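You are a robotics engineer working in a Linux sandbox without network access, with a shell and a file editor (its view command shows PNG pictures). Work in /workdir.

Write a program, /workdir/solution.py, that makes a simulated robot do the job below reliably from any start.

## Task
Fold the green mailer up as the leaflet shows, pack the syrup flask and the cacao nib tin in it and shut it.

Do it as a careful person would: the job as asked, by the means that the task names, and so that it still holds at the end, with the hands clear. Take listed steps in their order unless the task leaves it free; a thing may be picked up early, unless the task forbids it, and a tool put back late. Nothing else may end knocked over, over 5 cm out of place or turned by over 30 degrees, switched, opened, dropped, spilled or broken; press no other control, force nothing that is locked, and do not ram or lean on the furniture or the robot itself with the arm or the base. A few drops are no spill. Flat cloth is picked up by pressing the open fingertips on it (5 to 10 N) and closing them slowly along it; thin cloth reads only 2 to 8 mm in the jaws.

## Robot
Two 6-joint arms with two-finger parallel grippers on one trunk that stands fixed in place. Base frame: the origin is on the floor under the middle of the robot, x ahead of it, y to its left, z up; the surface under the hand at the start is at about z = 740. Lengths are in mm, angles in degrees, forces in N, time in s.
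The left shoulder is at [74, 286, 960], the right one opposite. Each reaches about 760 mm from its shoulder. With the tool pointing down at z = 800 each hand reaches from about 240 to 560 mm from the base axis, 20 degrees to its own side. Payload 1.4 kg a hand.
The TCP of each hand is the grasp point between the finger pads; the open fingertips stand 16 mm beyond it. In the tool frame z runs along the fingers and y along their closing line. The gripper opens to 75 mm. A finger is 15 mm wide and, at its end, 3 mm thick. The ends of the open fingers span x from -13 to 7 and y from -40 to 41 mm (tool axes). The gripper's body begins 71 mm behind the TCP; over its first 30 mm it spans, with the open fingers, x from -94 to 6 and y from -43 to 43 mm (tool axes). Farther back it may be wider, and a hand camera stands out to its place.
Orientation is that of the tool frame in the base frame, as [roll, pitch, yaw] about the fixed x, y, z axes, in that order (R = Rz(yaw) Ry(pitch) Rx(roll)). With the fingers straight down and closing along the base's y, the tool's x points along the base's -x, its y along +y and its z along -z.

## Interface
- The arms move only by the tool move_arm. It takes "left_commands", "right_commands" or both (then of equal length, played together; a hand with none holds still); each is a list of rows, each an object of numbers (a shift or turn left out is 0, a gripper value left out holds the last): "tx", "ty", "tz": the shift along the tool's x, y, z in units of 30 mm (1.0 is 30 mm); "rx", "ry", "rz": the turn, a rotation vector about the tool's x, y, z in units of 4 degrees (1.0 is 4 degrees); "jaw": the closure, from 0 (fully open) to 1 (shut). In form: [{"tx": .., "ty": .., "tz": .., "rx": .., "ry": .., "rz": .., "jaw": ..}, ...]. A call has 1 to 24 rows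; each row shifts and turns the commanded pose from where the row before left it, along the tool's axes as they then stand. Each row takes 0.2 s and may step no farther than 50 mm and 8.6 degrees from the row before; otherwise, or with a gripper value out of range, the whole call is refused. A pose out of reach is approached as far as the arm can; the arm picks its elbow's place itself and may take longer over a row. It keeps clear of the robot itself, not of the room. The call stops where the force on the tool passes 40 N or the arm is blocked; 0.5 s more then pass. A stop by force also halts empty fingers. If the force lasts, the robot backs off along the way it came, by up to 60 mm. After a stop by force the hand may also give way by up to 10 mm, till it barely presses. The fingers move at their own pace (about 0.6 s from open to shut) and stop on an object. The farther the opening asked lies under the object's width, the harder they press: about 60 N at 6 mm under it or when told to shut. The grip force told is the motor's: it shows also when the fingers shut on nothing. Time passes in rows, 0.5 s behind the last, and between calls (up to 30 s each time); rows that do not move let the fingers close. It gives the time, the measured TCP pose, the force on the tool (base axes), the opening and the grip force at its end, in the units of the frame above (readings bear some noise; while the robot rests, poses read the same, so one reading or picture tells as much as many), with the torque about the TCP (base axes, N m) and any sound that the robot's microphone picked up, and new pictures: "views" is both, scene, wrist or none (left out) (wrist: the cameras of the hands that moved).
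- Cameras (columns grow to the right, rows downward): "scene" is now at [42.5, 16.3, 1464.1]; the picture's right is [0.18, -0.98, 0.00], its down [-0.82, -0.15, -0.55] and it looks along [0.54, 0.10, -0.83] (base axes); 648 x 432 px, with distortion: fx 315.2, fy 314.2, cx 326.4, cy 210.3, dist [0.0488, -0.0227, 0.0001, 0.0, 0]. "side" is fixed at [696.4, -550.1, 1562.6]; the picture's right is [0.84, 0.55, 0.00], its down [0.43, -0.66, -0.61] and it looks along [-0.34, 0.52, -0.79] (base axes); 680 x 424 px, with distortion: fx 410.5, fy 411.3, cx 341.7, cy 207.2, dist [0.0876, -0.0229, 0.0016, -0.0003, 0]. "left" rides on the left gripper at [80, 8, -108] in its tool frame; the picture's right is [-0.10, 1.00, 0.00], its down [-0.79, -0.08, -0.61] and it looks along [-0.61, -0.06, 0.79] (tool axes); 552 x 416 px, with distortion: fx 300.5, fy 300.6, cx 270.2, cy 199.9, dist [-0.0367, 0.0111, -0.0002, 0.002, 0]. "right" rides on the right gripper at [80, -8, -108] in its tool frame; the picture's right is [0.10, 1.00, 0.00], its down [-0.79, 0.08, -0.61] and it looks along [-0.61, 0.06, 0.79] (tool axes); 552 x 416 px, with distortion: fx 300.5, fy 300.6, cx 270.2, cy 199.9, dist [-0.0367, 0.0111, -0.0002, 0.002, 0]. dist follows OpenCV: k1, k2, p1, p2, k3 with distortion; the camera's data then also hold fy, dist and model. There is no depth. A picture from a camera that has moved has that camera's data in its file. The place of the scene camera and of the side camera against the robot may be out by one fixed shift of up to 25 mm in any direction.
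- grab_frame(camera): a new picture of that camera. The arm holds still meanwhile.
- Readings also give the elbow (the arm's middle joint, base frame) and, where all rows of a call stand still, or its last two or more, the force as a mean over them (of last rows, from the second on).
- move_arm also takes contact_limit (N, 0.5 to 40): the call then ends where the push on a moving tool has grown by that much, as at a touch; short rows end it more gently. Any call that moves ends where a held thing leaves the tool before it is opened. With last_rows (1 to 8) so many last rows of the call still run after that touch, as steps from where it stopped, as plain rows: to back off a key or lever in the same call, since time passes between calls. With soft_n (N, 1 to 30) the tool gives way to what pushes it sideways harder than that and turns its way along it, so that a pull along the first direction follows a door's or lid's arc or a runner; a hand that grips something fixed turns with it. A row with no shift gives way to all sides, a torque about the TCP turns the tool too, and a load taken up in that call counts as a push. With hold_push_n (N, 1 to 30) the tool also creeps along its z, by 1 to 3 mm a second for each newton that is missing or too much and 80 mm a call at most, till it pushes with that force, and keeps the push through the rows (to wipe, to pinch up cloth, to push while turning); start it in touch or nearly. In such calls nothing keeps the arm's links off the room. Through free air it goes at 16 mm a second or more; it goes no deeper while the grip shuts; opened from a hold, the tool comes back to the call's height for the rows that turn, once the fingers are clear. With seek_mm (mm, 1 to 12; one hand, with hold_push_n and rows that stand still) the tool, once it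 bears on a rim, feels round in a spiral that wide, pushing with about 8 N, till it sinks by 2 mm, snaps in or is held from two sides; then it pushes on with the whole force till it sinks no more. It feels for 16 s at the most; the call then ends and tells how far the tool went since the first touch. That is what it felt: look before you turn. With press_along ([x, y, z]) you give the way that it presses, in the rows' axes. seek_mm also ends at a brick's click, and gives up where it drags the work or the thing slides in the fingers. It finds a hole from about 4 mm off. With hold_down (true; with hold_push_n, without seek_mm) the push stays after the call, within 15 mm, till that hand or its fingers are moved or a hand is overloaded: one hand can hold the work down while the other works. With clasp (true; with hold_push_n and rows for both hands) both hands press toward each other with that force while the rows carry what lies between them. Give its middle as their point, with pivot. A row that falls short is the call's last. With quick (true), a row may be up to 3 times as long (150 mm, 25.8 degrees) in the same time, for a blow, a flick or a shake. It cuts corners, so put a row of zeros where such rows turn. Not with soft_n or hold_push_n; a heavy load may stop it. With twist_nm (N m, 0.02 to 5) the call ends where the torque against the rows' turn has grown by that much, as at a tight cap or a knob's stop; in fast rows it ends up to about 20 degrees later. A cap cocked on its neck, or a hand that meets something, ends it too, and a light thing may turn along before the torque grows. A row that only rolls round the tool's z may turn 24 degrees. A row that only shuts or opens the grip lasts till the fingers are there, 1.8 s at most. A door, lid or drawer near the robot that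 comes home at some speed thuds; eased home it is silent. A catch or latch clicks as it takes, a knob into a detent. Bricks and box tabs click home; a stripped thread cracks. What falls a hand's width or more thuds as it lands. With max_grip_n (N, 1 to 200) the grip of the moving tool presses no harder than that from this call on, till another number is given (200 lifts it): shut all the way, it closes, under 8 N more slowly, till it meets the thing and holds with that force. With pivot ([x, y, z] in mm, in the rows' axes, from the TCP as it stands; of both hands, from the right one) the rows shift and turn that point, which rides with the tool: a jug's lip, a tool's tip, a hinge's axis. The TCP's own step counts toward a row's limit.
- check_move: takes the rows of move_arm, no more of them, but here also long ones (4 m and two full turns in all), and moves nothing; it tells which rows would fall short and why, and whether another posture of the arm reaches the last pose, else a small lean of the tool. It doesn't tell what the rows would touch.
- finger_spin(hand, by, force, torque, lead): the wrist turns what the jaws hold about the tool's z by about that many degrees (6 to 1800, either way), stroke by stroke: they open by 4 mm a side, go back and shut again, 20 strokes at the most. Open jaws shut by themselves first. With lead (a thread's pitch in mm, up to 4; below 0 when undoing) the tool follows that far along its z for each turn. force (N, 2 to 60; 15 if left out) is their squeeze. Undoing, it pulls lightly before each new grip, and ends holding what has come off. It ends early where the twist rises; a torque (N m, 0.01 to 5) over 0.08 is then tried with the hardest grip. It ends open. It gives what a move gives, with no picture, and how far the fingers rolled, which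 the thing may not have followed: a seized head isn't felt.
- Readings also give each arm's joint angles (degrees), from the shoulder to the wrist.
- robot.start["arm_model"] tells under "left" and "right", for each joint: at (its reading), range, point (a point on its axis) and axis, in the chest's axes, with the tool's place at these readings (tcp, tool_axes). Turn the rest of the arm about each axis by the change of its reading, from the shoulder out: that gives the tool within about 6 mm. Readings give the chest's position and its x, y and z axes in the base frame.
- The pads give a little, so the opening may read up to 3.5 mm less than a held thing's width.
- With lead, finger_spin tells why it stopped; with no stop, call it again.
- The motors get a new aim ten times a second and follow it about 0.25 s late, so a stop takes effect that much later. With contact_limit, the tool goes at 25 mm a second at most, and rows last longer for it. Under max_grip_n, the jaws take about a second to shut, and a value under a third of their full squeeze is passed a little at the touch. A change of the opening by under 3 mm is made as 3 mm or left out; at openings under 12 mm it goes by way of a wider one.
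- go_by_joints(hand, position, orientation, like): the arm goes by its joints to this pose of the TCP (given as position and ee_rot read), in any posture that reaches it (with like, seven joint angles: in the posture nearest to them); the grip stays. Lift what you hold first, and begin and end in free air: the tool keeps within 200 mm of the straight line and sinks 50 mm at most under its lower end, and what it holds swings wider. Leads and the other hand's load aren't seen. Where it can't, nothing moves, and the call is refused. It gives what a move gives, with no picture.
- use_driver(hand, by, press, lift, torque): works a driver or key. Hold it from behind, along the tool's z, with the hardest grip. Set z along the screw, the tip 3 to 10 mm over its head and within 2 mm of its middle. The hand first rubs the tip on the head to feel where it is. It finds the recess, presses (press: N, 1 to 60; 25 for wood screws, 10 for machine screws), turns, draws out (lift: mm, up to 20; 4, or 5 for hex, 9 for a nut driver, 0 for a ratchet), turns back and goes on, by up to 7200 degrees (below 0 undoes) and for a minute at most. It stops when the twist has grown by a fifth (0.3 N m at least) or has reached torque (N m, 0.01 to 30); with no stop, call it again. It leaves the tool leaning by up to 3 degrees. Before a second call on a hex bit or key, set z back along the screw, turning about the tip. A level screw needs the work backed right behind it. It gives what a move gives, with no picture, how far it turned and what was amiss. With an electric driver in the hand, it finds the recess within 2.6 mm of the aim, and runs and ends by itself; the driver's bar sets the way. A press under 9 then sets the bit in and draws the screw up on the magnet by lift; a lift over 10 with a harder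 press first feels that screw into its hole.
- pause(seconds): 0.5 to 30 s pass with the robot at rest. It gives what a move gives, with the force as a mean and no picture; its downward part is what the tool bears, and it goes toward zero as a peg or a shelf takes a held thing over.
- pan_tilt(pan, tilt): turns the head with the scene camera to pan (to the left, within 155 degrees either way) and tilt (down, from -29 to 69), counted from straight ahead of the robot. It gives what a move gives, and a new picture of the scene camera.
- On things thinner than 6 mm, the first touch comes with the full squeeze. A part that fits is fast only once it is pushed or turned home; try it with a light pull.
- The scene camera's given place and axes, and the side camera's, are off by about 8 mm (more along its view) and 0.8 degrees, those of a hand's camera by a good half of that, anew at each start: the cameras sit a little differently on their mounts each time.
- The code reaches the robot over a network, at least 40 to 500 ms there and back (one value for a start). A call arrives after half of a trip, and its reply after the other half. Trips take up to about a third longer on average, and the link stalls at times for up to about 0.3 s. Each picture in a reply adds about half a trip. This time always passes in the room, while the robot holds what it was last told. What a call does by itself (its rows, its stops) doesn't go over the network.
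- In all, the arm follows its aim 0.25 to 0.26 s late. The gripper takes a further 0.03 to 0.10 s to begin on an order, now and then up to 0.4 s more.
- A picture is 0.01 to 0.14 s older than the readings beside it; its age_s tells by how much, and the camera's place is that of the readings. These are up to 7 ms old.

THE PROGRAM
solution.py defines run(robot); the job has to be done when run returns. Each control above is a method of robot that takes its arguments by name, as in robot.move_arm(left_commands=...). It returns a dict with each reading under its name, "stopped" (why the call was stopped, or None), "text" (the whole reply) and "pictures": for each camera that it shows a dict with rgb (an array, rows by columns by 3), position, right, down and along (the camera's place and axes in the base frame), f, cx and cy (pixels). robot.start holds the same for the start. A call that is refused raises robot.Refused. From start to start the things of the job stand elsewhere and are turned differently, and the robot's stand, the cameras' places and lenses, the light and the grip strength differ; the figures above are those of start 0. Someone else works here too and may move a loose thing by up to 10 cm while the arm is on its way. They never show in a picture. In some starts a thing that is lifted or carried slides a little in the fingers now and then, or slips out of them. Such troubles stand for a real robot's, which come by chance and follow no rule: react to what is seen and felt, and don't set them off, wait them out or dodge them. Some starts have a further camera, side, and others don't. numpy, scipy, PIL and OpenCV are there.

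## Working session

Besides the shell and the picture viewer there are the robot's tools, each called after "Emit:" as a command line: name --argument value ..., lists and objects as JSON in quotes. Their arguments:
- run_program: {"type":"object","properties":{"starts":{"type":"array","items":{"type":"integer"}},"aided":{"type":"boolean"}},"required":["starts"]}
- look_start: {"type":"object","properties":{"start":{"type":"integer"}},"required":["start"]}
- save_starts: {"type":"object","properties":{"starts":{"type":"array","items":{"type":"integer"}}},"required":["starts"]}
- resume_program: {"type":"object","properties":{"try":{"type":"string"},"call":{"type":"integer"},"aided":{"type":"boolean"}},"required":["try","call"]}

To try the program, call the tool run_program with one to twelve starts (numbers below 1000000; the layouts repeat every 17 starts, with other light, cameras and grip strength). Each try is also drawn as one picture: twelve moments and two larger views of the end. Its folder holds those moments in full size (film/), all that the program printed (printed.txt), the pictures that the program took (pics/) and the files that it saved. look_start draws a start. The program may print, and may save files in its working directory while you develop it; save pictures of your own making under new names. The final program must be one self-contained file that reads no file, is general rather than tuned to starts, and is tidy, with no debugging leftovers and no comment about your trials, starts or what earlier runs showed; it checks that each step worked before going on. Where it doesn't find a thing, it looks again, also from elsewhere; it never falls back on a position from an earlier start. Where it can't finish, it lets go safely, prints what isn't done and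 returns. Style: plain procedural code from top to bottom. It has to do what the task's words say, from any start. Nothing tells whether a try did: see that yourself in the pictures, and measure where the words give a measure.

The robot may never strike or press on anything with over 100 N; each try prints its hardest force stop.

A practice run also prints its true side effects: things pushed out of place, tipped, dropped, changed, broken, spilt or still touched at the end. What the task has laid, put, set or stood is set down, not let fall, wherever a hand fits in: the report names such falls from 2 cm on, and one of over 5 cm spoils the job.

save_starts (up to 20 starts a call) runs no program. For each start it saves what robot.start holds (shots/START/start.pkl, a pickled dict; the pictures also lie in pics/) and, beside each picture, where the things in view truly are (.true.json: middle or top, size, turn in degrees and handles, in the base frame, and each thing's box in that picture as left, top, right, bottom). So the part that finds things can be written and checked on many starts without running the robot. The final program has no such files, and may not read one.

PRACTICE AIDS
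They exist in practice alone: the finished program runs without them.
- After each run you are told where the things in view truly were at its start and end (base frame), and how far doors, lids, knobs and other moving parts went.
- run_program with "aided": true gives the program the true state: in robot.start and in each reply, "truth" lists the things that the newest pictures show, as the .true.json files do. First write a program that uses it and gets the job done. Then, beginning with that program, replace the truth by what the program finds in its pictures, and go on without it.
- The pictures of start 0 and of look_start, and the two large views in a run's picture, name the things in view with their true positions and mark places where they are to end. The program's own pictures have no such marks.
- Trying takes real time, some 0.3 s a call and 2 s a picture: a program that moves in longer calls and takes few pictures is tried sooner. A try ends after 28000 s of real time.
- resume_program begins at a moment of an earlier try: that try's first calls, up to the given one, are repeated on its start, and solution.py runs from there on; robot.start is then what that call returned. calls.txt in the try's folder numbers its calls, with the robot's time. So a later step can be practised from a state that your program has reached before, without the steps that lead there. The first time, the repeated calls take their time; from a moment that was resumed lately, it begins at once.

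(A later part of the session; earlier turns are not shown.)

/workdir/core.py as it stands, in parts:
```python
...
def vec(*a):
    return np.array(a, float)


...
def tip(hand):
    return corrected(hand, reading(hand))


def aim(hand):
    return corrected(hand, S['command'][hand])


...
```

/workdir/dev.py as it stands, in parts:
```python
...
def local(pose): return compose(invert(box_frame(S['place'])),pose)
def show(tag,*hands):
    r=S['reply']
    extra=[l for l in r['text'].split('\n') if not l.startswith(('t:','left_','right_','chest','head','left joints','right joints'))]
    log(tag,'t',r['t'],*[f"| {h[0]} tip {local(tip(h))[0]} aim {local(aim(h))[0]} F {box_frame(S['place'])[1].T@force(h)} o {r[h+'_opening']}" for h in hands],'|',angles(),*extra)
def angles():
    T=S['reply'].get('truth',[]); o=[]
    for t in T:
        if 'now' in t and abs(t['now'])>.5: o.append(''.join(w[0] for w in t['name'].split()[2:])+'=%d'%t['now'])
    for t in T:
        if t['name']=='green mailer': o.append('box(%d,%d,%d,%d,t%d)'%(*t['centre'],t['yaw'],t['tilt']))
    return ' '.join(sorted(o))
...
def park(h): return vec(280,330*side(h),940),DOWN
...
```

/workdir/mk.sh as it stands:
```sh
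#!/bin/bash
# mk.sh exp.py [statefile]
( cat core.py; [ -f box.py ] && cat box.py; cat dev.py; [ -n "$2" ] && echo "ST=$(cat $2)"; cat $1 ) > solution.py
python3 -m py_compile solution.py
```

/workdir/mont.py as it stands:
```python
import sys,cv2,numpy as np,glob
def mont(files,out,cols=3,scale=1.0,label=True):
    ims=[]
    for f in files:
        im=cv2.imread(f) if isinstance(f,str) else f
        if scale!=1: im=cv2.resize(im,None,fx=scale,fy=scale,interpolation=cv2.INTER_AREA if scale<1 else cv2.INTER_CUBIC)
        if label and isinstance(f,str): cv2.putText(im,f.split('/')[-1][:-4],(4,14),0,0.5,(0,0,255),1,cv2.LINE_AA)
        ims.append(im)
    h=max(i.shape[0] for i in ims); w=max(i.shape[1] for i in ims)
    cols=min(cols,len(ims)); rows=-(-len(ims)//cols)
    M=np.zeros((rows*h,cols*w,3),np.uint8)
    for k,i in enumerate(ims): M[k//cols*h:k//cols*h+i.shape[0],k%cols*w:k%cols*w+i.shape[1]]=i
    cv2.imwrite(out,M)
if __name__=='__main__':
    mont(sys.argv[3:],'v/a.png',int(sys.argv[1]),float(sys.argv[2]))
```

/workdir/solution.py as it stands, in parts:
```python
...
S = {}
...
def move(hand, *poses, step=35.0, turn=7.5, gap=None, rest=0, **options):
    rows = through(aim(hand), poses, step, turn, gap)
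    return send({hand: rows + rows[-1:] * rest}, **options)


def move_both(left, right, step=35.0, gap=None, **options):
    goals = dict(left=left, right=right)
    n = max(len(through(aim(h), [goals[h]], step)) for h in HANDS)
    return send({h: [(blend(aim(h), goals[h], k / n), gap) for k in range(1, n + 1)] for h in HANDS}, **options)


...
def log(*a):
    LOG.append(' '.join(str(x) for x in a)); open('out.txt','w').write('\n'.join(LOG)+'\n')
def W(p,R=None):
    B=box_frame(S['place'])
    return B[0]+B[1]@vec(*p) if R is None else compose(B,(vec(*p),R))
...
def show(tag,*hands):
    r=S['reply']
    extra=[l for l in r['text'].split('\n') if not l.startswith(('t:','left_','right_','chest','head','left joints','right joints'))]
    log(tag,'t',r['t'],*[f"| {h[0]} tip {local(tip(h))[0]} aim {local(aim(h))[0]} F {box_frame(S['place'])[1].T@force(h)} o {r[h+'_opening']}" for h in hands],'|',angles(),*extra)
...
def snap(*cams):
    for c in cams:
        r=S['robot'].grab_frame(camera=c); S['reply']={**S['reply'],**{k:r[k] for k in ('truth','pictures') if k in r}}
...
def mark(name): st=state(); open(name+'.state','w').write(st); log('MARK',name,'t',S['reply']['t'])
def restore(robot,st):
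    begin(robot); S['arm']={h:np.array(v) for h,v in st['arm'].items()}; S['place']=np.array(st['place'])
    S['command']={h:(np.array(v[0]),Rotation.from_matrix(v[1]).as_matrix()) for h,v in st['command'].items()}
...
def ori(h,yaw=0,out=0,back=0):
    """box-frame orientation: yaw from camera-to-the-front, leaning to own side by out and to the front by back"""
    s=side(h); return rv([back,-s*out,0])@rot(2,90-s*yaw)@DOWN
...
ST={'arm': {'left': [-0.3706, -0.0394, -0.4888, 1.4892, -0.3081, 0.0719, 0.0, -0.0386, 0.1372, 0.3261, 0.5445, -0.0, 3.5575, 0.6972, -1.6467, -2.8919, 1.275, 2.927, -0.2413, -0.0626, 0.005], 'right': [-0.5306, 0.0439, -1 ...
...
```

```bash
cd /workdir && cat $(ls -d runs/*/ | tail -1)out.txt | cut -c1-200 | sed 's/box(377,31,741,-87,t0)//'
```

```text
touch t 47.4 | l tip [-52.2   2.4  10.4] aim [-50.  -0.  10.] F [ 0.2  0.6 -0.5] o 0.0 | 
touch t 48.9 | l tip [-51.9   2.7   7.9] aim [-50.  -0.   6.] F [-0.9 -0.1  1. ] o 0.0 | 
touch t 50.3 | l tip [-51.9   2.3   5.1] aim [-50.  -0.   3.] F [-0.5 -0.4  0.5] o 0.0 | 
touch t 51.7 | l tip [-51.9   2.3   4.9] aim [-50.  -0.  -0.] F [-1.   0.2  1.7] o 0.0 | 
touch t 53.1 | l tip [-51.8   2.2   4.6] aim [-50.  -0.  -3.] F [-0.6  0.2  3.7] o 0.0 | 
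touch t 54.5 | l tip [-52.    2.5   4.3] aim [-50.  -0.  -6.] F [-0.9 -0.7  5.4] o 0.0 | 
touch t 55.9 | l tip [-51.9   2.4   4. ] aim [-50.  -0. -10.] F [-1.2 -0.   7.3] o 0.0 | 
touch t 62.1 | l tip [-129.4 -149.9    9.9] aim [-130. -150.   10.] F [-0.5 -0.2  0.5] o 0.0 | 
touch t 63.5 | l tip [-128.9 -149.6    5.9] aim [-130. -150.    6.] F [-0.3 -0.1  0.2] o 0.0 | 
touch t 64.9 | l tip [-128.9 -149.8    2.2] aim [-130. -150.    3.] F [ 0.4 -0.2  0.1] o 0.0 | 
touch t 66.2 | l tip [-128.7 -149.9    0.8] aim [-130. -150.   -0.] F [ 0.2 -0.4  3.3] o 0.0 | 
touch t 67.7 | l tip [-128.7 -149.9    0.6] aim [-130. -150.   -3.] F [-0.3 -0.6  7.3] o 0.0 | 
touch t 69.0 | l tip [-129.  -149.6    0.4] aim [-130. -150.   -6.] F [-0.1 -0.8  9.4] o 0.0 | 
touch t 70.4 | l tip [-129.1 -149.9    0.2] aim [-130. -150.  -10.] F [-0.7 -1.1 14.4] o 0.0 | 
touch t 75.2 | l tip [-29.8  -0.1   9. ] aim [-30.  -0.  10.] F [-0.  -0.9  0.4] o 0.0 | 
touch t 76.6 | l tip [-29.8  -0.2   7.3] aim [-30.  -0.   6.] F [-0.3 -1.1  2. ] o 0.0 | 
touch t 78.0 | l tip [-29.7  -0.3   7.2] aim [-30.  -0.   3.] F [-1.3 -1.   3.2] o 0.0 | 
touch t 79.4 | l tip [-29.5  -0.3   6.9] aim [-30.  -0.  -0.] F [-0.9 -1.8  5.3] o 0.0 | 
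touch t 80.8 | l tip [-29.4  -0.2   6.6] aim [-30.  -0.  -3.] F [-2.1 -2.3  7. ] o 0.0 | 
touch t 82.2 | l tip [-29.4  -0.2   6.4] aim [-30.  -0.  -6.] F [-2.7 -3.4 10.3] o 0.0 | 
touch t 83.6 | l tip [-28.5  -0.9   6. ] aim [-30.  -0. -10.] F [-4.1 -1.5 12.4] o 0.0 | 
touch t 92.8 | r tip [51.   3.5 11.4] aim [50. -0. 10.] F [-0.7  0.9  0.2] o 0.0 | 
touch t 94.2 | r tip [51.2  3.5  8.7] aim [50. -0.  6.] F [-0.2 -0.9  1. ] o 0.0 | 
touch t 95.5 | r tip [51.4  3.   5.8] aim [50. -0.  3.] F [ 0.4 -0.1  1.3] o 0.0 | 
touch t 97.0 | r tip [51.4  3.5  4. ] aim [50. -0. -0.] F [0.2 0.2 2.1] o 0.0 | 
touch t 98.3 | r tip [51.2  3.4  3.8] aim [50. -0. -3.] F [0.7 0.4 2. ] o 0.0 | 
touch t 99.7 | r tip [51.2  3.4  3.5] aim [50. -0. -6.] F [ 0.5 -0.3  4.2] o 0.0 | 
touch t 101.1 | r tip [51.4  3.4  3.3] aim [ 50.  -0. -10.] F [ 1.9 -0.6  4.6] o 0.0 | 
touch t 107.3 | r tip [ 129.8 -149.    10.9] aim [ 130. -150.   10.] F [0.3 0.1 0.4] o 0.0 | 
touch t 108.7 | r tip [ 128.9 -148.6    7. ] aim [ 130. -150.    6.] F [-0.1  0.5  0.6] o 0.0 | 
touch t 110.1 | r tip [ 129.3 -149.     4.1] aim [ 130. -150.    3.] F [-0.9  0.6 -0.2] o 0.0 | 
touch t 111.5 | r tip [ 129.  -149.3    2. ] aim [ 130. -150.   -0.] F [-0.1  0.6  3.2] o 0.0 | 
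touch t 112.9 | r tip [ 129.1 -149.     1.7] aim [ 130. -150.   -3.] F [ 0.9 -0.   4.1] o 0.0 | 
touch t 114.3 | r tip [ 128.8 -149.2    1.5] aim [ 130. -150.   -6.] F [1.3 0.1 6.9] o 0.0 | 
touch t 115.7 | r tip [ 129.3 -148.8    1. ] aim [ 130. -150.  -10.] F [ 0.1 -1.1 11.6] o 0.0 | 
touch t 120.4 | r tip [28.9 -0.6 11.8] aim [30. -0. 10.] F [-0.1 -1.4  1. ] o 0.0 | 
touch t 121.8 | r tip [29.6 -0.8  7.8] aim [30. -0.  6.] F [-0.2 -0.7  0.1] o 0.0 | 
touch t 123.2 | r tip [29.5 -0.8  7. ] aim [30. -0.  3.] F [ 0.7 -1.4  2.3] o 0.0 | 
touch t 124.6 | r tip [29.5 -0.9  6.9] aim [30. -0. -0.] F [ 0.4 -2.6  3.2] o 0.0 | 
touch t 126.0 | r tip [29.7 -0.6  6.4] aim [30. -0. -3.] F [ 1.8 -2.6  5.5] o 0.0 | 
touch t 127.4 | r tip [29.5 -0.6  6.1] aim [30. -0. -6.] F [ 1.7 -2.1  7.6] o 0.0 | 
touch t 128.8 | r tip [28.9 -0.7  6.1] aim [ 30.  -0. -10.] F [ 1.8 -3.6  7.3] o 0.0 | box(378,31,741,-87,t0)
```

```bash
cd /workdir
cat > last.sh <<'E'
#!/bin/bash
d=$(ls -d runs/*/ | tail -1); echo $d; cut -c1-${1:-220} ${d}out.txt
E
chmod +x last.sh
cat > e1.py <<'E'
def run(robot):
    restore(robot,ST)
    Rr=ori('right',90,25,-10); Rl=ori('left',90,10,12)
    move_both(W((-50,-135,50),Rl),W((60,20,50),Rr),views='scene')
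    move('right',W((60,20,-8),Rr),step=15); show('hold','right')
    move('left',W((-50,-135,-1),Rl),step=15); show('down','left')
    L=68.1+2.5
    move('left',W((-50,-56.5-L+6,-1),Rl),step=4,views='wrist'); show('edge','left')
    def at(a,r): return W((-50,-56.5-r*np.cos(np.radians(a)),r*np.sin(np.radians(a))),Rl)
    for a,r in [(8,L-6),(20,L-6),(35,L-7),(50,L-10),(70,58),(90,56)]:
        move('left',at(a,r),step=6,views='wrist' if a in(8,35,90) else 'none'); show(str(a),'left')
    for a,r in [(60,56),(30,56),(20,56)]:
        move('left',at(a,r),step=10); show(str(a),'left')
    for a,r in [(60,56),(90,56),(120,56),(90,56),(60,56),(40,56)]:
        move('left',at(a,r),step=10); show(str(a),'left')
    S['reply']=robot.pause(seconds=10); show('wait'); snap('scene')
E
./mk.sh e1.py runs/008_start1/cal.state
```

```text
(no output)
```

Emit:
resume_program --try "runs/008_start1" --call 16 --aided true

```text
start 1: the program ran to its end; ended at 85 s after 21 calls; force stops 0; side effects: kit box is still touched; picture: runs/010_start1/film.png
truly, at the start (base frame, mm): green mailer middle [377.0, 31.0, 741.0], turned -87.0 degrees; syrup flask middle [363.0, 335.0, 751.0], turned 62.0 degrees; green mailer inside top [381.0, 31.0, 743.0], turned -87.0 degrees; cacao nib tin middle [369.0, -333.0, 750.0], turned 85.0 degrees; green mailer left outer wall middle [370.0, 159.0, 741.0], turned to -0.0 degrees (shut 90.0, open 0.0); green mailer left wall top middle [368.0, 197.0, 741.0], turned to 0.0 degrees (shut 90.0, open 0.0); green mailer right front ear middle [294.0, -89.0, 741.0], turned to -0.0 degrees (shut 90.0, open 0.0); green mailer left inner wall middle [366.0, 234.0, 741.0], turned to 0.0 degrees (shut 90.0, open 0.0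); green mailer right outer wall middle [384.0, -97.0, 741.0], turned to -0.0 degrees (shut 90.0, open 0.0); green mailer right wall top middle [386.0, -134.0, 741.0], turned to 0.0 degrees (shut 90.0, open 0.0); green mailer left front ear middle [281.0, 141.0, 741.0], turned to -0.0 degrees (shut 90.0, open 0.0); green mailer right inner wall middle [388.0, -172.0, 741.0], turned to 0.0 degrees (shut 90.0, open 0.0); green mailer left back ear middle [460.0, 151.0, 741.0], turned to 0.0 degrees (shut 90.0, open 0.0); green mailer front wall middle [287.0, 26.0, 741.0], turned to 0.0 degrees (shut 90.0, open 0.0); green mailer right back ear middle [473.0, -79.0, 741.0], turned to 0.0 degrees (shut 90.0, open 0.0); green mailer back wall middle [468.0, 36.0, 741.0], turned to -0.0 degrees (shut 90.0, open 0.0)
truly, at the end (base frame, mm): green mailer middle [377.0, 31.0, 741.0], turned -87.0 degrees; syrup flask middle [363.0, 335.0, 751.0], turned 62.0 degrees; green mailer inside top [381.0, 32.0, 743.0], turned -87.0 degrees; cacao nib tin middle [369.0, -333.0, 750.0], turned 85.0 degrees; green mailer right outer wall middle [384.0, -96.0, 741.0], turned to 0.0 degrees (shut 90.0, open 0.0); green mailer front wall middle [287.0, 26.0, 742.0], turned to 0.0 degrees (shut 90.0, open 0.0); green mailer left front ear middle [281.0, 141.0, 742.0], turned to -0.0 degrees (shut 90.0, open 0.0); green mailer right back ear middle [473.0, -79.0, 741.0], turned to 0.0 degrees (shut 90.0, open 0.0); green mailer back wall middle [468.0, 36.0, 741.0], turned to 0.0 degrees (shut 90.0, open 0.0); green mailer right wall top middle [386.0, -134.0, 741.0], turned to -0.0 degrees (shut 90.0, open 0.0); green mailer right front ear middle [294.0, -89.0, 742.0], turned to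 -0.0 degrees (shut 90.0, open 0.0); green mailer left outer wall middle [370.0, 159.0, 741.0], turned to -0.0 degrees (shut 90.0, open 0.0); green mailer right inner wall middle [388.0, -171.0, 741.0], turned to 0.0 degrees (shut 90.0, open 0.0); green mailer left wall top middle [368.0, 197.0, 741.0], turned to -0.0 degrees (shut 90.0, open 0.0); green mailer right lid wing middle [563.0, -66.0, 741.0], turned to 0.0 degrees (shut 90.0, open 0.0); green mailer lid middle [557.0, 41.0, 741.0], turned to -0.0 degrees (shut 90.0, open 0.0)
truly, parts that move: green mailer left outer wall turns from 90 (shut) to 0 (open) degrees: -0 at the start, -0 to -0 on the way, -0 at the end; green mailer left wall top turns from 90 (shut) to 0 (open) degrees: 0 at the start, 0 to 0 on the way, -0 at the end; green mailer right front ear turns from 90 (shut) to 0 (open) degrees: -0 at the start, -0 to -0 on the way, -0 at the end; green mailer left inner wall turns from 90 (shut) to 0 (open) degrees: 0 at the start, 0 to 0 on the way, 0 at the end; green mailer right outer wall turns from 90 (shut) to 0 (open) degrees: -0 at the start, -0 to -0 on the way, 0 at the end; green mailer right wall top turns from 90 (shut) to 0 (open) degrees: 0 at the start, 0 to 0 on the way, -0 at the end; green mailer left front ear turns from 90 (shut) to 0 (open) degrees: -0 at the start, -0 to -0 on the way, -0 at the end; green mailer right inner wall turns from 90 (shut) to 0 (open) degrees: 0 at the start, 0 to 0 on the way, 0 at the end
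```

```bash
cd /workdir && ./last.sh
```

```text
runs/010_start1/
hold t 48.7 | r tip [60.9 23.4  5.2] aim [60. 20. -8.] F [ 1.9 -1.3  5.3] o 0.0 | box(377,31,741,-87,t0)
down t 50.4 | l tip [ -49.1 -134.8    2.9] aim [ -50. -135.   -1.] F [-0.9 -1.5  8.3] o 0.0 | box(377,31,741,-87,t0)
edge t 52.0 | l tip [ -50.6 -132.9    2.4] aim [ -50.  -121.1   -1. ] F [-0.8 -5.3  7.7] o 0.0 | box(377,31,741,-87,t0)
8 t 53.3 | l tip [ -51.8 -126.8    5.4] aim [ -50.  -120.5    9. ] F [-0.5 -0.9 -1.1] o 0.0 | box(377,31,741,-87,t0)
20 t 54.9 | l tip [ -49.8 -121.    19.4] aim [ -50.  -117.2   22.1] F [-0.4 -0.4 -0.6] o 0.0 | box(377,31,741,-87,t0)
35 t 56.2 | l tip [ -50.2 -111.3   33.2] aim [ -50.  -108.6   36.5] F [ 0.2 -0.2 -1.4] o 0.0 | box(377,31,741,-87,t0)
50 t 57.8 | l tip [-51.8 -97.4  44.6] aim [-50.  -95.5  46.4] F [ 0.1  0.7 -1.4] o 0.0 | box(377,31,741,-87,t0)
70 t 59.4 | l tip [-48.7 -76.7  54.5] aim [-50.  -76.3  54.5] F [-0.5 -0.8  0.3] o 0.0 | box(377,31,741,-87,t0)
90 t 61.0 | l tip [-49.3 -56.6  56.1] aim [-50.  -56.5  56. ] F [-1.3 -0.5 -0.1] o 0.0 | box(377,31,741,-87,t0)
60 t 62.5 | l tip [-49.6 -84.7  46.5] aim [-50.  -84.5  48.5] F [2.1 0.3 1.2] o 0.0 | box(377,31,741,-87,t0)
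30 t 63.9 | l tip [ -49.5 -104.4   28.8] aim [ -50. -105.   28.] F [-0.9  1.   0.9] o 0.0 | box(377,31,741,-87,t0)
20 t 64.9 | l tip [ -49.3 -110.2   19.9] aim [ -50.  -109.1   19.2] F [-0.2  1.3 -0.1] o 0.0 | box(377,31,741,-87,t0)
60 t 66.5 | l tip [-51.7 -85.9  45.6] aim [-50.  -84.5  48.5] F [ 1.  -0.2 -0.9] o 0.0 | box(377,31,741,-87,t0)
90 t 67.9 | l tip [-50.  -56.9  56.5] aim [-50.  -56.5  56. ] F [-0.2 -0.3  0.3] o 0.0 | box(377,31,741,-87,t0)
120 t 69.3 | l tip [-51.7 -29.4  49. ] aim [-50.  -28.5  48.5] F [ 0.2 -1.9  0. ] o 0.0 | box(377,31,741,-87,t0)
90 t 70.7 | l tip [-49.4 -55.5  54.2] aim [-50.  -56.5  56. ] F [-0.5  1.  -0.6] o 0.0 | box(377,31,741,-87,t0)
60 t 72.1 | l tip [-50.9 -85.2  47.1] aim [-50.  -84.5  48.5] F [-0.1  0.9 -0.2] o 0.0 | box(377,31,741,-87,t0)
40 t 73.3 | l tip [-49.2 -99.6  36.8] aim [-50.  -99.4  36. ] F [ 0.6  1.9 -1.1] o 0.0 | box(377,31,741,-87,t0)
wait t 84.0 | box(377,31,741,-87,t0)
```

```bash
cd /workdir && cat > e1.py <<'E'
def run(robot):
    restore(robot,ST)
    Rr=ori('right',90,25,-10); Rl=ori('left',90,5,12)
    move_both(W((-50,-133,50),Rl),W((60,20,50),Rr),views='scene')
    move('right',W((60,20,-12),Rr),step=15); show('hold','right')
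    move('left',W((-50,-133,0),Rl),step=15); show('down','left')
    z0=local(tip('left'))[0][2]
    L=68.1+2.5
    move('left',W((-50,-133,z0),Rl),W((-50,-56.5-L+9,z0),Rl),step=4,views='wrist'); show('edge','left')
    def at(a,r): return W((-50,-56.5-r*np.cos(np.radians(a)),z0+r*np.sin(np.radians(a))),Rl)
    for a,r in [(8,L-9),(20,L-9),(35,L-9),(50,L-12),(70,56),(90,54)]:
        move('left',at(a,r),step=6,views='wrist' if a in(8,35,90) else 'none'); show(str(a),'left')
    if 'fw' not in angles(): return
    for a,r in [(60,54),(30,54),(20,54)]:
        move('left',at(a,r),step=10); show(str(a),'left')
    for a,r in [(60,54),(90,54),(120,54),(90,54),(60,54),(40,54)]:
        move('left',at(a,r),step=10); show(str(a),'left')
    S['reply']=robot.pause(seconds=10); show('wait'); snap('scene')
E
./mk.sh e1.py runs/008_start1/cal.state
```

```text
(no output)
```

Emit:
resume_program --try "runs/008_start1" --call 16 --aided true

```text
start 1: the program ran to its end; ended at 62 s after 10 calls; force stops 0; side effects: kit box is still touched; picture: runs/011_start1/film.png
truly, at the start (base frame, mm): green mailer middle [377.0, 31.0, 741.0], turned -87.0 degrees; syrup flask middle [363.0, 335.0, 751.0], turned 62.0 degrees; green mailer inside top [381.0, 31.0, 743.0], turned -87.0 degrees; cacao nib tin middle [369.0, -333.0, 750.0], turned 85.0 degrees; green mailer left outer wall middle [370.0, 159.0, 741.0], turned to -0.0 degrees (shut 90.0, open 0.0); green mailer left wall top middle [368.0, 197.0, 741.0], turned to 0.0 degrees (shut 90.0, open 0.0); green mailer right front ear middle [294.0, -89.0, 741.0], turned to -0.0 degrees (shut 90.0, open 0.0); green mailer left inner wall middle [366.0, 234.0, 741.0], turned to 0.0 degrees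 (shut 90.0, open 0.0); green mailer right outer wall middle [384.0, -97.0, 741.0], turned to -0.0 degrees (shut 90.0, open 0.0); green mailer right wall top middle [386.0, -134.0, 741.0], turned to 0.0 degrees (shut 90.0, open 0.0); green mailer left front ear middle [281.0, 141.0, 741.0], turned to -0.0 degrees (shut 90.0, open 0.0); green mailer right inner wall middle [388.0, -172.0, 741.0], turned to 0.0 degrees (shut 90.0, open 0.0); green mailer left back ear middle [460.0, 151.0, 741.0], turned to 0.0 degrees (shut 90.0, open 0.0); green mailer front wall middle [287.0, 26.0, 741.0], turned to 0.0 degrees (shut 90.0, open 0.0); green mailer right back ear middle [473.0, -79.0, 741.0], turned to 0.0 degrees (shut 90.0, open 0.0); green mailer back wall middle [468.0, 36.0, 741.0], turned to -0.0 degrees (shut 90.0, open 0.0)
truly, at the end (base frame, mm): green mailer middle [379.0, 32.0, 741.0], turned -88.0 degrees; syrup flask middle [363.0, 335.0, 751.0], turned 62.0 degrees; green mailer inside top [383.0, 32.0, 743.0], turned -88.0 degrees; cacao nib tin middle [369.0, -333.0, 750.0], turned 85.0 degrees; green mailer right outer wall middle [384.0, -96.0, 742.0], turned to 0.0 degrees (shut 90.0, open 0.0); green mailer right back ear middle [473.0, -79.0, 742.0], turned to 0.0 degrees (shut 90.0, open 0.0); green mailer front wall middle [288.0, 28.0, 742.0], turned to 0.0 degrees (shut 90.0, open 0.0); green mailer back wall middle [470.0, 36.0, 741.0], turned to 0.0 degrees (shut 90.0, open 0.0); green mailer left front ear middle [284.0, 143.0, 742.0], turned to 0.0 degrees (shut 90.0, open 0.0); green mailer right wall top middle [385.0, -134.0, 742.0], turned to -0.0 degrees (shut 90.0, open 0.0); green mailer left outer wall middle [373.0, 160.0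, 742.0], turned to 0.0 degrees (shut 90.0, open 0.0); green mailer right front ear middle [294.0, -87.0, 742.0], turned to 0.0 degrees (shut 90.0, open 0.0); green mailer right inner wall middle [387.0, -171.0, 742.0], turned to -0.0 degrees (shut 90.0, open 0.0); green mailer left wall top middle [372.0, 198.0, 742.0], turned to 0.0 degrees (shut 90.0, open 0.0); green mailer right lid wing middle [563.0, -68.0, 742.0], turned to 0.0 degrees (shut 90.0, open 0.0); green mailer lid middle [559.0, 39.0, 741.0], turned to -0.0 degrees (shut 90.0, open 0.0)
truly, parts that move: green mailer left outer wall turns from 90 (shut) to 0 (open) degrees: -0 at the start, -0 to -0 on the way, 0 at the end; green mailer left wall top turns from 90 (shut) to 0 (open) degrees: 0 at the start, 0 to 0 on the way, 0 at the end; green mailer right front ear turns from 90 (shut) to 0 (open) degrees: -0 at the start, -0 to -0 on the way, 0 at the end; green mailer left inner wall turns from 90 (shut) to 0 (open) degrees: 0 at the start, 0 to 0 on the way, 0 at the end; green mailer right outer wall turns from 90 (shut) to 0 (open) degrees: -0 at the start, -0 to -0 on the way, 0 at the end; green mailer right wall top turns from 90 (shut) to 0 (open) degrees: 0 at the start, 0 to 0 on the way, -0 at the end; green mailer left front ear turns from 90 (shut) to 0 (open) degrees: -0 at the start, -0 to -0 on the way, 0 at the end; green mailer right inner wall turns from 90 (shut) to 0 (open) degrees: 0 at the start, 0 to 0 on the way, -0 at the end
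```

```bash
cd /workdir && ./last.sh; python3 mont.py 3 1 $(ls $(ls -d runs/*/ | tail -1)pics/*.png | tail -6)
```

```text
runs/011_start1/
hold t 48.9 | r tip [60.8 22.6  4.9] aim [ 60.  20. -12.] F [ 1.3 -1.9  7.4] o 0.0 | box(377,31,741,-87,t0)
down t 50.5 | l tip [ -48.9 -133.1    2.4] aim [ -50. -133.   -0.] F [-1.1 -0.8  5.3] o 0.0 | box(377,31,741,-87,t0)
edge t 52.3 | l tip [ -51.  -126.3    2.5] aim [ -50.  -118.1    2.4] F [-0.  -3.7  3.8] o 0.0 | box(378,31,741,-87,t0)
8 t 53.7 | l tip [ -51.2 -123.3    7.3] aim [ -50.  -117.5   11. ] F [-0.1 -0.5 -0.3] o 0.0 | box(379,32,741,-88,t0)
20 t 55.2 | l tip [ -50.4 -117.8   20.5] aim [ -50.  -114.4   23.5] F [-0.  -0.7  0.1] o 0.0 | box(379,32,741,-88,t0)
35 t 56.6 | l tip [ -50.5 -110.1   34.1] aim [ -50.  -107.    37.8] F [-0.3 -0.3 -1. ] o 0.0 | box(379,32,741,-88,t0)
50 t 58.2 | l tip [-50.9 -96.5  45.1] aim [-50.  -94.2  47.3] F [-0.6  1.4 -0.1] o 0.0 | box(379,32,741,-88,t0)
70 t 59.8 | l tip [-48.9 -75.8  55.8] aim [-50.  -75.7  55. ] F [ 1.4 -0.3 -0.4] o 0.0 | box(379,32,741,-88,t0)
90 t 61.4 | l tip [-50.5 -56.8  55.7] aim [-50.  -56.5  56.4] F [-0.6 -2.9  0.1] o 0.0 | box(379,32,741,-88,t0)
```

View /workdir/v/a.png

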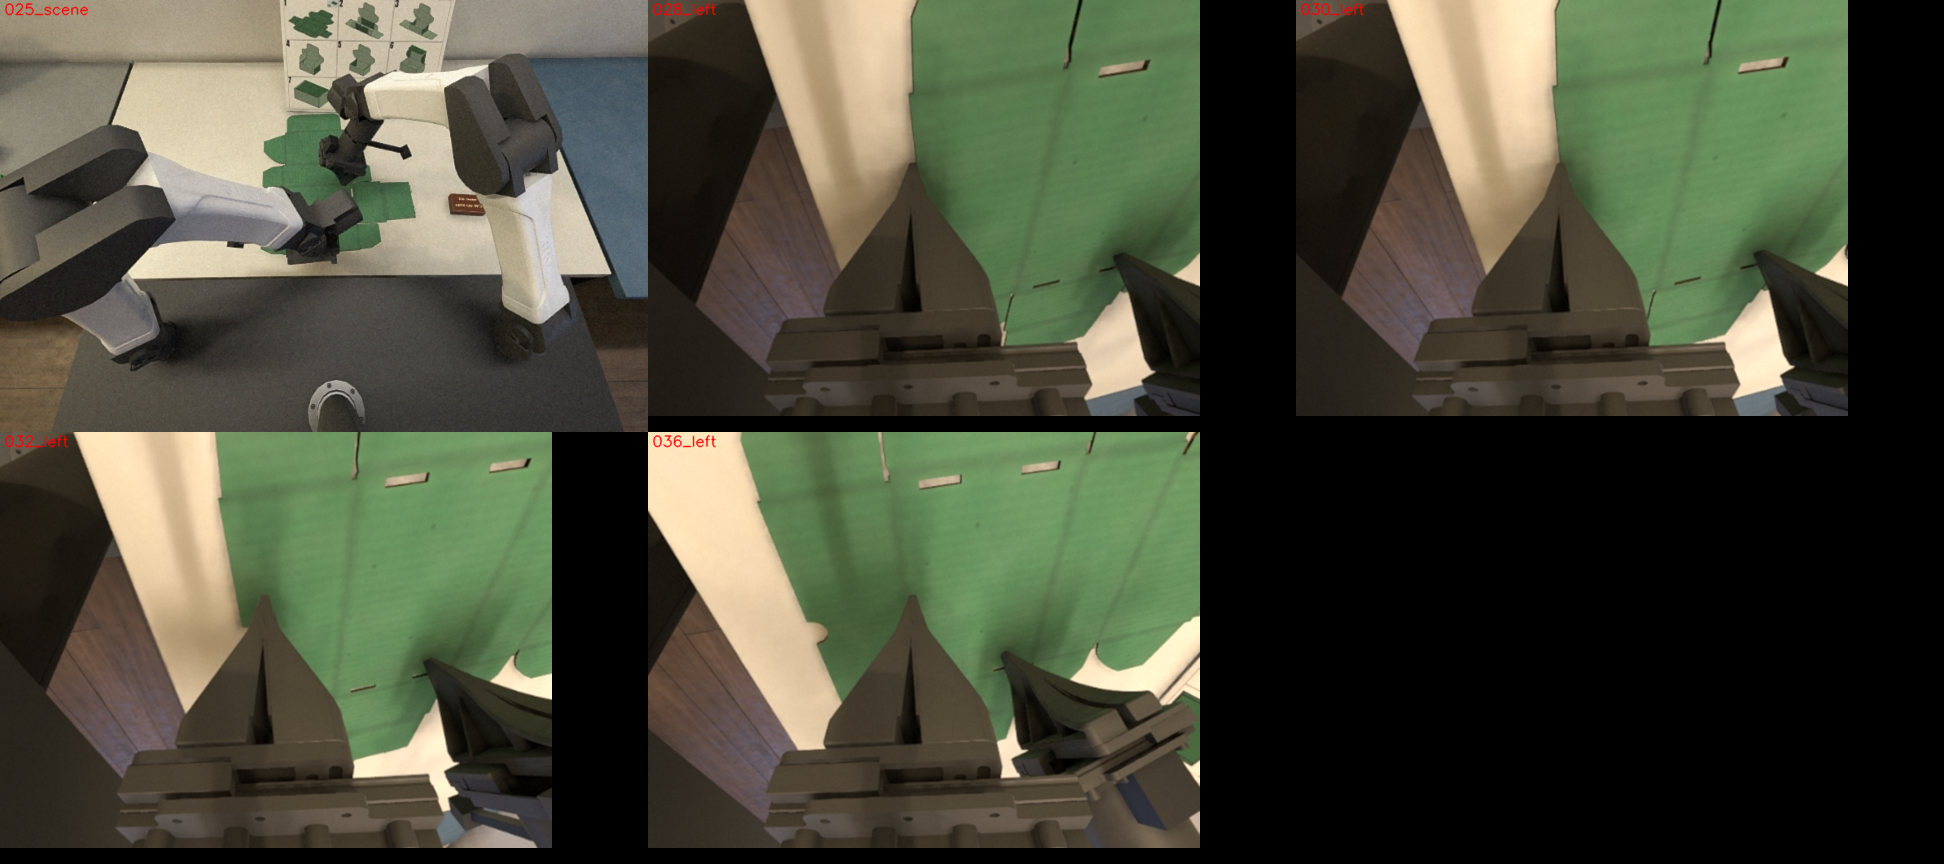

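```bash
cd /workdir && cat > e1.py <<'E'
def run(robot):
    restore(robot,ST); snap('scene')
    Rr=ori('right',90,20,0)
    move('right',W((-20,75,50),Rr),gap=75)
    move('right',W((-20,75,-22),Rr),step=15); show('hold','right')
    for yaw,out,back,push in [(90,0,12,14),(90,0,20,14),(90,0,0,14),(90,0,20,22),(45,0,15,16),(60,25,0,16)]:
        Rl=ori('left',yaw,out,back); log('TRY',yaw,out,back,push)
        move('left',W((-25,-137,30),Rl))
        move('left',W((-25,-137,2),Rl),step=10,rest=1)
        z0=local(tip('left'))[0][2]; show('down','left')
        y=-127+push
        move('left',W((-25,-137,z0),Rl),W((-25,y,z0),Rl),step=4); show('edge','left')
        for z in (4,8,14):
            move('left',W((-25,y,z0+z),Rl),step=2); show(str(z),'left')
        move('left',W((-25,-140,25),Rl)); show('off','right')
E
./mk.sh e1.py runs/008_start1/cal.state
```

```text
(no output)
```

Emit:
resume_program --try "runs/008_start1" --call 16 --aided true

```text
start 1: the program ran to its end; ended at 117 s after 45 calls; force stops 0; side effects: kit box is still touched; picture: runs/012_start1/film.png
truly, at the start (base frame, mm): green mailer middle [377.0, 31.0, 741.0], turned -87.0 degrees; syrup flask middle [363.0, 335.0, 751.0], turned 62.0 degrees; green mailer inside top [381.0, 31.0, 743.0], turned -87.0 degrees; cacao nib tin middle [369.0, -333.0, 750.0], turned 85.0 degrees; green mailer left outer wall middle [370.0, 159.0, 741.0], turned to -0.0 degrees (shut 90.0, open 0.0); green mailer left wall top middle [368.0, 197.0, 741.0], turned to 0.0 degrees (shut 90.0, open 0.0); green mailer right front ear middle [294.0, -89.0, 741.0], turned to -0.0 degrees (shut 90.0, open 0.0); green mailer left inner wall middle [366.0, 234.0, 741.0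], turned to 0.0 degrees (shut 90.0, open 0.0); green mailer right outer wall middle [384.0, -97.0, 741.0], turned to -0.0 degrees (shut 90.0, open 0.0); green mailer right wall top middle [386.0, -134.0, 741.0], turned to 0.0 degrees (shut 90.0, open 0.0); green mailer left front ear middle [281.0, 141.0, 741.0], turned to -0.0 degrees (shut 90.0, open 0.0); green mailer right inner wall middle [388.0, -172.0, 741.0], turned to 0.0 degrees (shut 90.0, open 0.0); green mailer left back ear middle [460.0, 151.0, 741.0], turned to 0.0 degrees (shut 90.0, open 0.0); green mailer front wall middle [287.0, 26.0, 741.0], turned to 0.0 degrees (shut 90.0, open 0.0); green mailer right back ear middle [473.0, -79.0, 741.0], turned to 0.0 degrees (shut 90.0, open 0.0); green mailer back wall middle [468.0, 36.0, 741.0], turned to -0.0 degrees (shut 90.0, open 0.0)
truly, at the end (base frame, mm): green mailer middle [382.0, 35.0, 741.0], turned -88.0 degrees; syrup flask middle [363.0, 335.0, 751.0], turned 62.0 degrees; green mailer inside top [386.0, 35.0, 743.0], turned -88.0 degrees; cacao nib tin middle [369.0, -333.0, 750.0], turned 85.0 degrees; green mailer back wall middle [473.0, 38.0, 741.0], turned to -0.0 degrees (shut 90.0, open 0.0); green mailer front wall middle [292.0, 31.0, 742.0], turned to 1.2 degrees (shut 90.0, open 0.0); green mailer left back ear middle [467.0, 153.0, 742.0], turned to 0.0 degrees (shut 90.0, open 0.0); green mailer lid middle [563.0, 42.0, 742.0], turned to 0.0 degrees (shut 90.0, open 0.0); green mailer left front ear middle [288.0, 146.0, 742.0], turned to -0.0 degrees (shut 90.0, open 0.0); green mailer right back ear middle [477.0, -77.0, 742.0], turned to 0.0 degrees (shut 90.0, open 0.0); green mailer left lid wing middle [558.0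, 150.0, 742.0], turned to 0.0 degrees (shut 90.0, open 0.0); green mailer left outer wall middle [377.0, 163.0, 742.0], turned to 0.0 degrees (shut 90.0, open 0.0); green mailer right front ear middle [298.0, -84.0, 742.0], turned to -0.0 degrees (shut 90.0, open 0.0); green mailer right lid wing middle [567.0, -65.0, 742.0], turned to 0.0 degrees (shut 90.0, open 0.0); green mailer right outer wall middle [388.0, -93.0, 741.0], turned to 0.0 degrees (shut 90.0, open 0.0); green mailer left wall top middle [376.0, 200.0, 742.0], turned to -0.0 degrees (shut 90.0, open 0.0)
truly, parts that move: green mailer left outer wall turns from 90 (shut) to 0 (open) degrees: -0 at the start, -0 to -0 on the way, 0 at the end; green mailer left wall top turns from 90 (shut) to 0 (open) degrees: 0 at the start, 0 to 0 on the way, -0 at the end; green mailer right front ear turns from 90 (shut) to 0 (open) degrees: -0 at the start, -0 to -0 on the way, -0 at the end; green mailer left inner wall turns from 90 (shut) to 0 (open) degrees: 0 at the start, 0 to 0 on the way, 0 at the end; green mailer right outer wall turns from 90 (shut) to 0 (open) degrees: -0 at the start, -0 to -0 on the way, 0 at the end; green mailer right wall top turns from 90 (shut) to 0 (open) degrees: 0 at the start, 0 to 0 on the way, 0 at the end; green mailer left front ear turns from 90 (shut) to 0 (open) degrees: -0 at the start, -0 to -0 on the way, -0 at the end; green mailer right inner wall turns from 90 (shut) to 0 (open) degrees: 0 at the start, 0 to 0 on the way, 0 at the end
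```

```bash
cd /workdir && ./last.sh
```

```text
runs/012_start1/
hold t 49.1 | r tip [-19.5  80.    3.9] aim [-20.  75. -22.] F [ 4.9 -5.1  8. ] o 74.9 | box(377,31,741,-87,t0)
TRY 90 0 12 14
down t 54.0 | l tip [ -23.2 -136.9    2.8] aim [ -25. -137.    2.] F [-0.9 -0.4  0.6] o 0.0 | box(377,31,741,-87,t0)
edge t 56.4 | l tip [ -24.8 -125.4    3. ] aim [ -25.  -113.     2.8] F [-0.2 -2.9  1.3] o 0.0 | box(378,32,742,-87,t0)
4 t 57.8 | l tip [ -24.7 -125.5    3.4] aim [ -25.  -113.     6.8] F [ 0.3 -2.2 -0.9] o 0.0 | box(378,32,741,-87,t0)
8 t 59.1 | l tip [ -25.9 -124.3    4.9] aim [ -25.  -113.    10.8] F [ 0.6 -1.5 -0.8] o 0.0 | box(379,32,742,-87,t0) fw=1
14 t 60.8 | l tip [ -24.4 -116.8   13.3] aim [ -25.  -113.    16.8] F [ 1.  -0.5  0.2] o 0.0 | box(379,33,741,-87,t0) fw=1
off t 61.7 | r tip [-22.3  80.5   4.5] aim [-20.  75. -22.] F [ 0.7 -0.2  7.9] o 74.9 | box(379,33,741,-87,t0) fw=1
TRY 90 0 20 14
down t 64.5 | l tip [ -22.6 -138.     3.2] aim [ -25. -137.    2.] F [ 0.8 -0.2  1.3] o 0.0 | box(379,33,741,-87,t0) fw=1
edge t 67.0 | l tip [ -24.2 -124.4    2.7] aim [ -25.  -113.     3.2] F [-1.4 -4.4  4.7] o 0.0 | box(379,33,741,-87,t0) fw=1
4 t 68.4 | l tip [ -24.2 -124.3    3. ] aim [ -25.  -113.     7.2] F [-0.2 -1.9  1.2] o 0.0 | box(379,33,741,-87,t0) fw=1
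8 t 69.8 | l tip [ -24.3 -123.9    4. ] aim [ -25.  -113.    11.2] F [ 0.1 -2.3 -1.1] o 0.0 | box(379,33,742,-87,t0) fw=1
14 t 71.4 | l tip [ -24.9 -123.7    9. ] aim [ -25.  -113.    17.2] F [ 0.3 -1.2 -2.5] o 0.0 | box(379,33,742,-87,t1) bw=0 fw=4
off t 72.4 | r tip [-22.6  80.9   4.5] aim [-20.  75. -22.] F [ 2.  -0.6  7.3] o 74.9 | box(379,33,741,-87,t0) fw=0
TRY 90 0 0 14
down t 75.4 | l tip [ -23.3 -134.2    2.8] aim [ -25. -137.    2.] F [ 0.4 -0.8  2.1] o 0.0 | box(379,33,741,-87,t0) fw=0
edge t 77.8 | l tip [ -25.  -124.2    2.6] aim [ -25.  -113.     2.8] F [ 0.2 -2.5  1.2] o 0.0 | box(380,33,742,-87,t0) fw=0
4 t 79.2 | l tip [ -25.4 -124.     3.3] aim [ -25.  -113.     6.8] F [-0.8 -1.7 -1.2] o 0.0 | box(380,33,742,-87,t0) fw=0
8 t 80.6 | l tip [ -25.9 -123.5    4.3] aim [ -25.  -113.    10.8] F [-0.1 -2.2 -0.6] o 0.0 | box(380,34,742,-87,t0) fw=1
14 t 82.2 | l tip [ -28.3 -119.9    9.2] aim [ -25.  -113.    16.8] F [ 0.5 -1.3 -0.7] o 0.0 | box(381,34,741,-87,t0) fw=1
off t 83.1 | r tip [-23.5  82.3   4.7] aim [-20.  75. -22.] F [ 0.5 -0.3  7.9] o 74.9 | box(381,34,741,-87,t0) fw=1
TRY 90 0 20 22
down t 86.3 | l tip [ -23.4 -136.     2.9] aim [ -25. -137.    2.] F [ 0.  -1.3  5.2] o 0.0 | box(381,34,741,-87,t0) fw=1
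edge t 88.9 | l tip [ -25.6 -121.4    2.7] aim [ -25.  -105.     2.9] F [-0.1 -5.1  8.8] o 0.0 | box(381,34,742,-88,t0) fw=0
4 t 90.3 | l tip [ -25.6 -121.3    3.1] aim [ -25.  -105.     6.9] F [-0.1 -4.9  1.9] o 0.0 | box(381,34,742,-88,t0) fw=0
8 t 91.7 | l tip [ -25.9 -120.5    3.4] aim [ -25.  -105.    10.9] F [ 0.2 -3.   0.9] o 0.0 | box(382,34,741,-88,t0) fw=0
14 t 93.3 | l tip [ -26.1 -120.4    4.2] aim [ -25.  -105.    16.9] F [-0.3 -3.3 -0.8] o 0.0 | box(382,35,742,-88,t0) fw=1
off t 94.5 | r tip [-24.3  83.4   4.7] aim [-20.  75. -22.] F [ 2.  -1.1  6.8] o 74.9 | box(382,35,741,-88,t0) fw=1
TRY 45 0 15 16
down t 98.0 | l tip [ -23.2 -134.8   22.4] aim [ -23.2 -134.8   22.4] F [0.6 0.5 0.1] o 0.0 | box(382,35,741,-88,t0) fw=1 left hand out of reach, approached as far as the arm can: row 2 (row 2: the arm would meet the rob
edge t 100.4 | l tip [ -25.7 -112.3   21.8] aim [ -25.  -111.    22.4] F [-0.9 -1.7  0.9] o 0.0 | box(382,35,741,-88,t0) fw=1
4 t 101.8 | l tip [ -27.  -112.3   22.9] aim [ -25.  -111.    26.4] F [ 0.4 -0.2  0. ] o 0.0 | box(382,35,741,-88,t0) fw=1
8 t 103.2 | l tip [ -27.8 -112.4   26.2] aim [ -25.  -111.    30.4] F [ 0.1 -1.2  0.2] o 0.0 | box(382,35,741,-88,t0) fw=1
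14 t 104.8 | l tip [ -27.1 -111.5   31. ] aim [ -25.  -111.    36.4] F [-0.  -0.3  0.7] o 0.0 | box(382,35,741,-88,t0) fw=1
off t 105.8 | r tip [-24.4  83.4   4.7] aim [-20.  75. -22.] F [ 1.9 -0.2  7.6] o 74.9 | box(382,35,741,-88,t0) fw=1
TRY 60 25 0 16
down t 108.2 | l tip [ -25.2 -138.8   23.6] aim [ -25.2 -138.8   23.6] F [ 0.9 -0.5 -0.3] o 0.0 | box(382,35,741,-88,t0) fw=1 left hand out of reach, approached as far as the arm can: row 1 (row 1: the arm would meet the
edge t 109.2 | l tip [ -25.2 -138.8   23.5] aim [ -25.2 -138.8   23.5] F [ 0.6 -0.1 -0.3] o 0.0 | box(382,35,741,-88,t0) fw=1 left hand out of reach, approached as far as the arm can: row 1 (row 1: the arm would meet the
4 t 113.1 | l tip [ -25.3 -138.8   23.5] aim [ -25.  -111.    27.6] F [0.3 0.6 0. ] o 0.0 | box(382,35,741,-88,t0) fw=1
8 t 114.5 | l tip [ -25.9 -139.6   26.7] aim [ -25.  -111.    31.6] F [ 0.4 -0.1 -0.8] o 0.0 | box(382,35,741,-88,t0) fw=1
14 t 116.1 | l tip [ -25.  -139.7   32.4] aim [ -25.  -111.    37.6] F [-0.1 -0.1 -0.4] o 0.0 | box(382,35,741,-88,t0) fw=1
off t 117.0 | r tip [-24.4  83.5   4.7] aim [-20.  75. -22.] F [ 1.8 -1.4  7.1] o 74.9 | box(382,35,741,-88,t0) fw=1 left hand out of reach, approached as far as the arm can: row 1 (row 1: the arm would meet the robot's 
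```

```bash
cd /workdir
python3 - <<'E'
s=open('/workdir/dev.py').read()
s=s.replace("""f"| {h[0]} tip {local(tip(h))[0]} aim {local(aim(h))[0]} F""","""f"| {h[0]} tip {local(tip(h))[0]+local(tip(h))[1]@S.get('off',{}).get(h,vec(0,0,0))} lag {local(aim(h))[0]-local(tip(h))[0]} F""")
s=s.replace("'|',angles(),*extra)","'|',angles(),*[e[-110:] for e in extra])")
s=s.replace("abs(t['now'])>.5: o.append(''.join(w[0] for w in t['name'].split()[2:])+'=%d'%t['now'])","abs(t['now'])>1.5: o.append(''.join(w[0] for w in t['name'].split()[2:])+'=%.0f'%t['now'])")
s+='''
def FP(p,R,off):
    """world fingertip pose so that the tool point off lies at box point p"""
    return W(vec(*p)-R@vec(*off),R)
'''
open('/workdir/dev.py','w').write(s)
E
cat > e1.py <<'E'
def run(robot):
    restore(robot,ST); move_both(park('left'),park('right'),gap=75); snap('scene')
    Rr=ori('right',90,20,0)
    move('right',W((-10,-30,50),Rr),gap=75)
    move('right',W((-10,-30,-20),Rr),step=15); show('hold','right')
    Rl=ori('left',0,40,0); off=vec(0,37.5,0); S['off']={'left':off}; log(Rl@off)
    for (y,hx,L,angs) in [(-85,90,53,[30,0,60,0,90,20,120,40])]:
        move('left',FP((-hx-L-10,y,40),Rl,off))
        move('left',FP((-hx-L-10,y,1),Rl,off),step=10,rest=1); show('down','left')
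        z0=(local(tip('left'))[0]+Rl@off)[2]
        move('left',FP((-hx-L-10,y,z0),Rl,off),FP((-hx-L+10,y,z0),Rl,off),step=4); show('edge','left')
        for z in (5,10,16):
            move('left',FP((-hx-L+10,y,z0+z),Rl,off),step=2); show(str(z),'left')
        move('left',FP((-hx-L+22,y,z0+16),Rl,off),step=4,views='wrist'); show('in','left'); snap('scene')
        move('left',FP((-hx-20,y,30),Rl,off),step=4); show('in','left')
        move('left',FP((-hx-60,y,20),Rl,off),step=8); show('out','left')
        move('left',FP((-hx-40,y,20),Rl,off),FP((-hx,y,35),Rl,off),step=8); show('in','left')
        move('left',FP((-hx-50,y,25),Rl,off),step=8); show('out','left')
        move('left',FP((-hx,y,35),Rl,off),FP((-hx+25,y,30),Rl,off),step=8); show('in','left')
        move('left',FP((-hx,y,35),Rl,off),FP((-hx-50,y,25),Rl,off),step=8); show('out','left')
        S['reply']=robot.pause(seconds=10); show('wait'); snap('side')
E
./mk.sh e1.py runs/008_start1/cal.state
```

```text
(no output)
```

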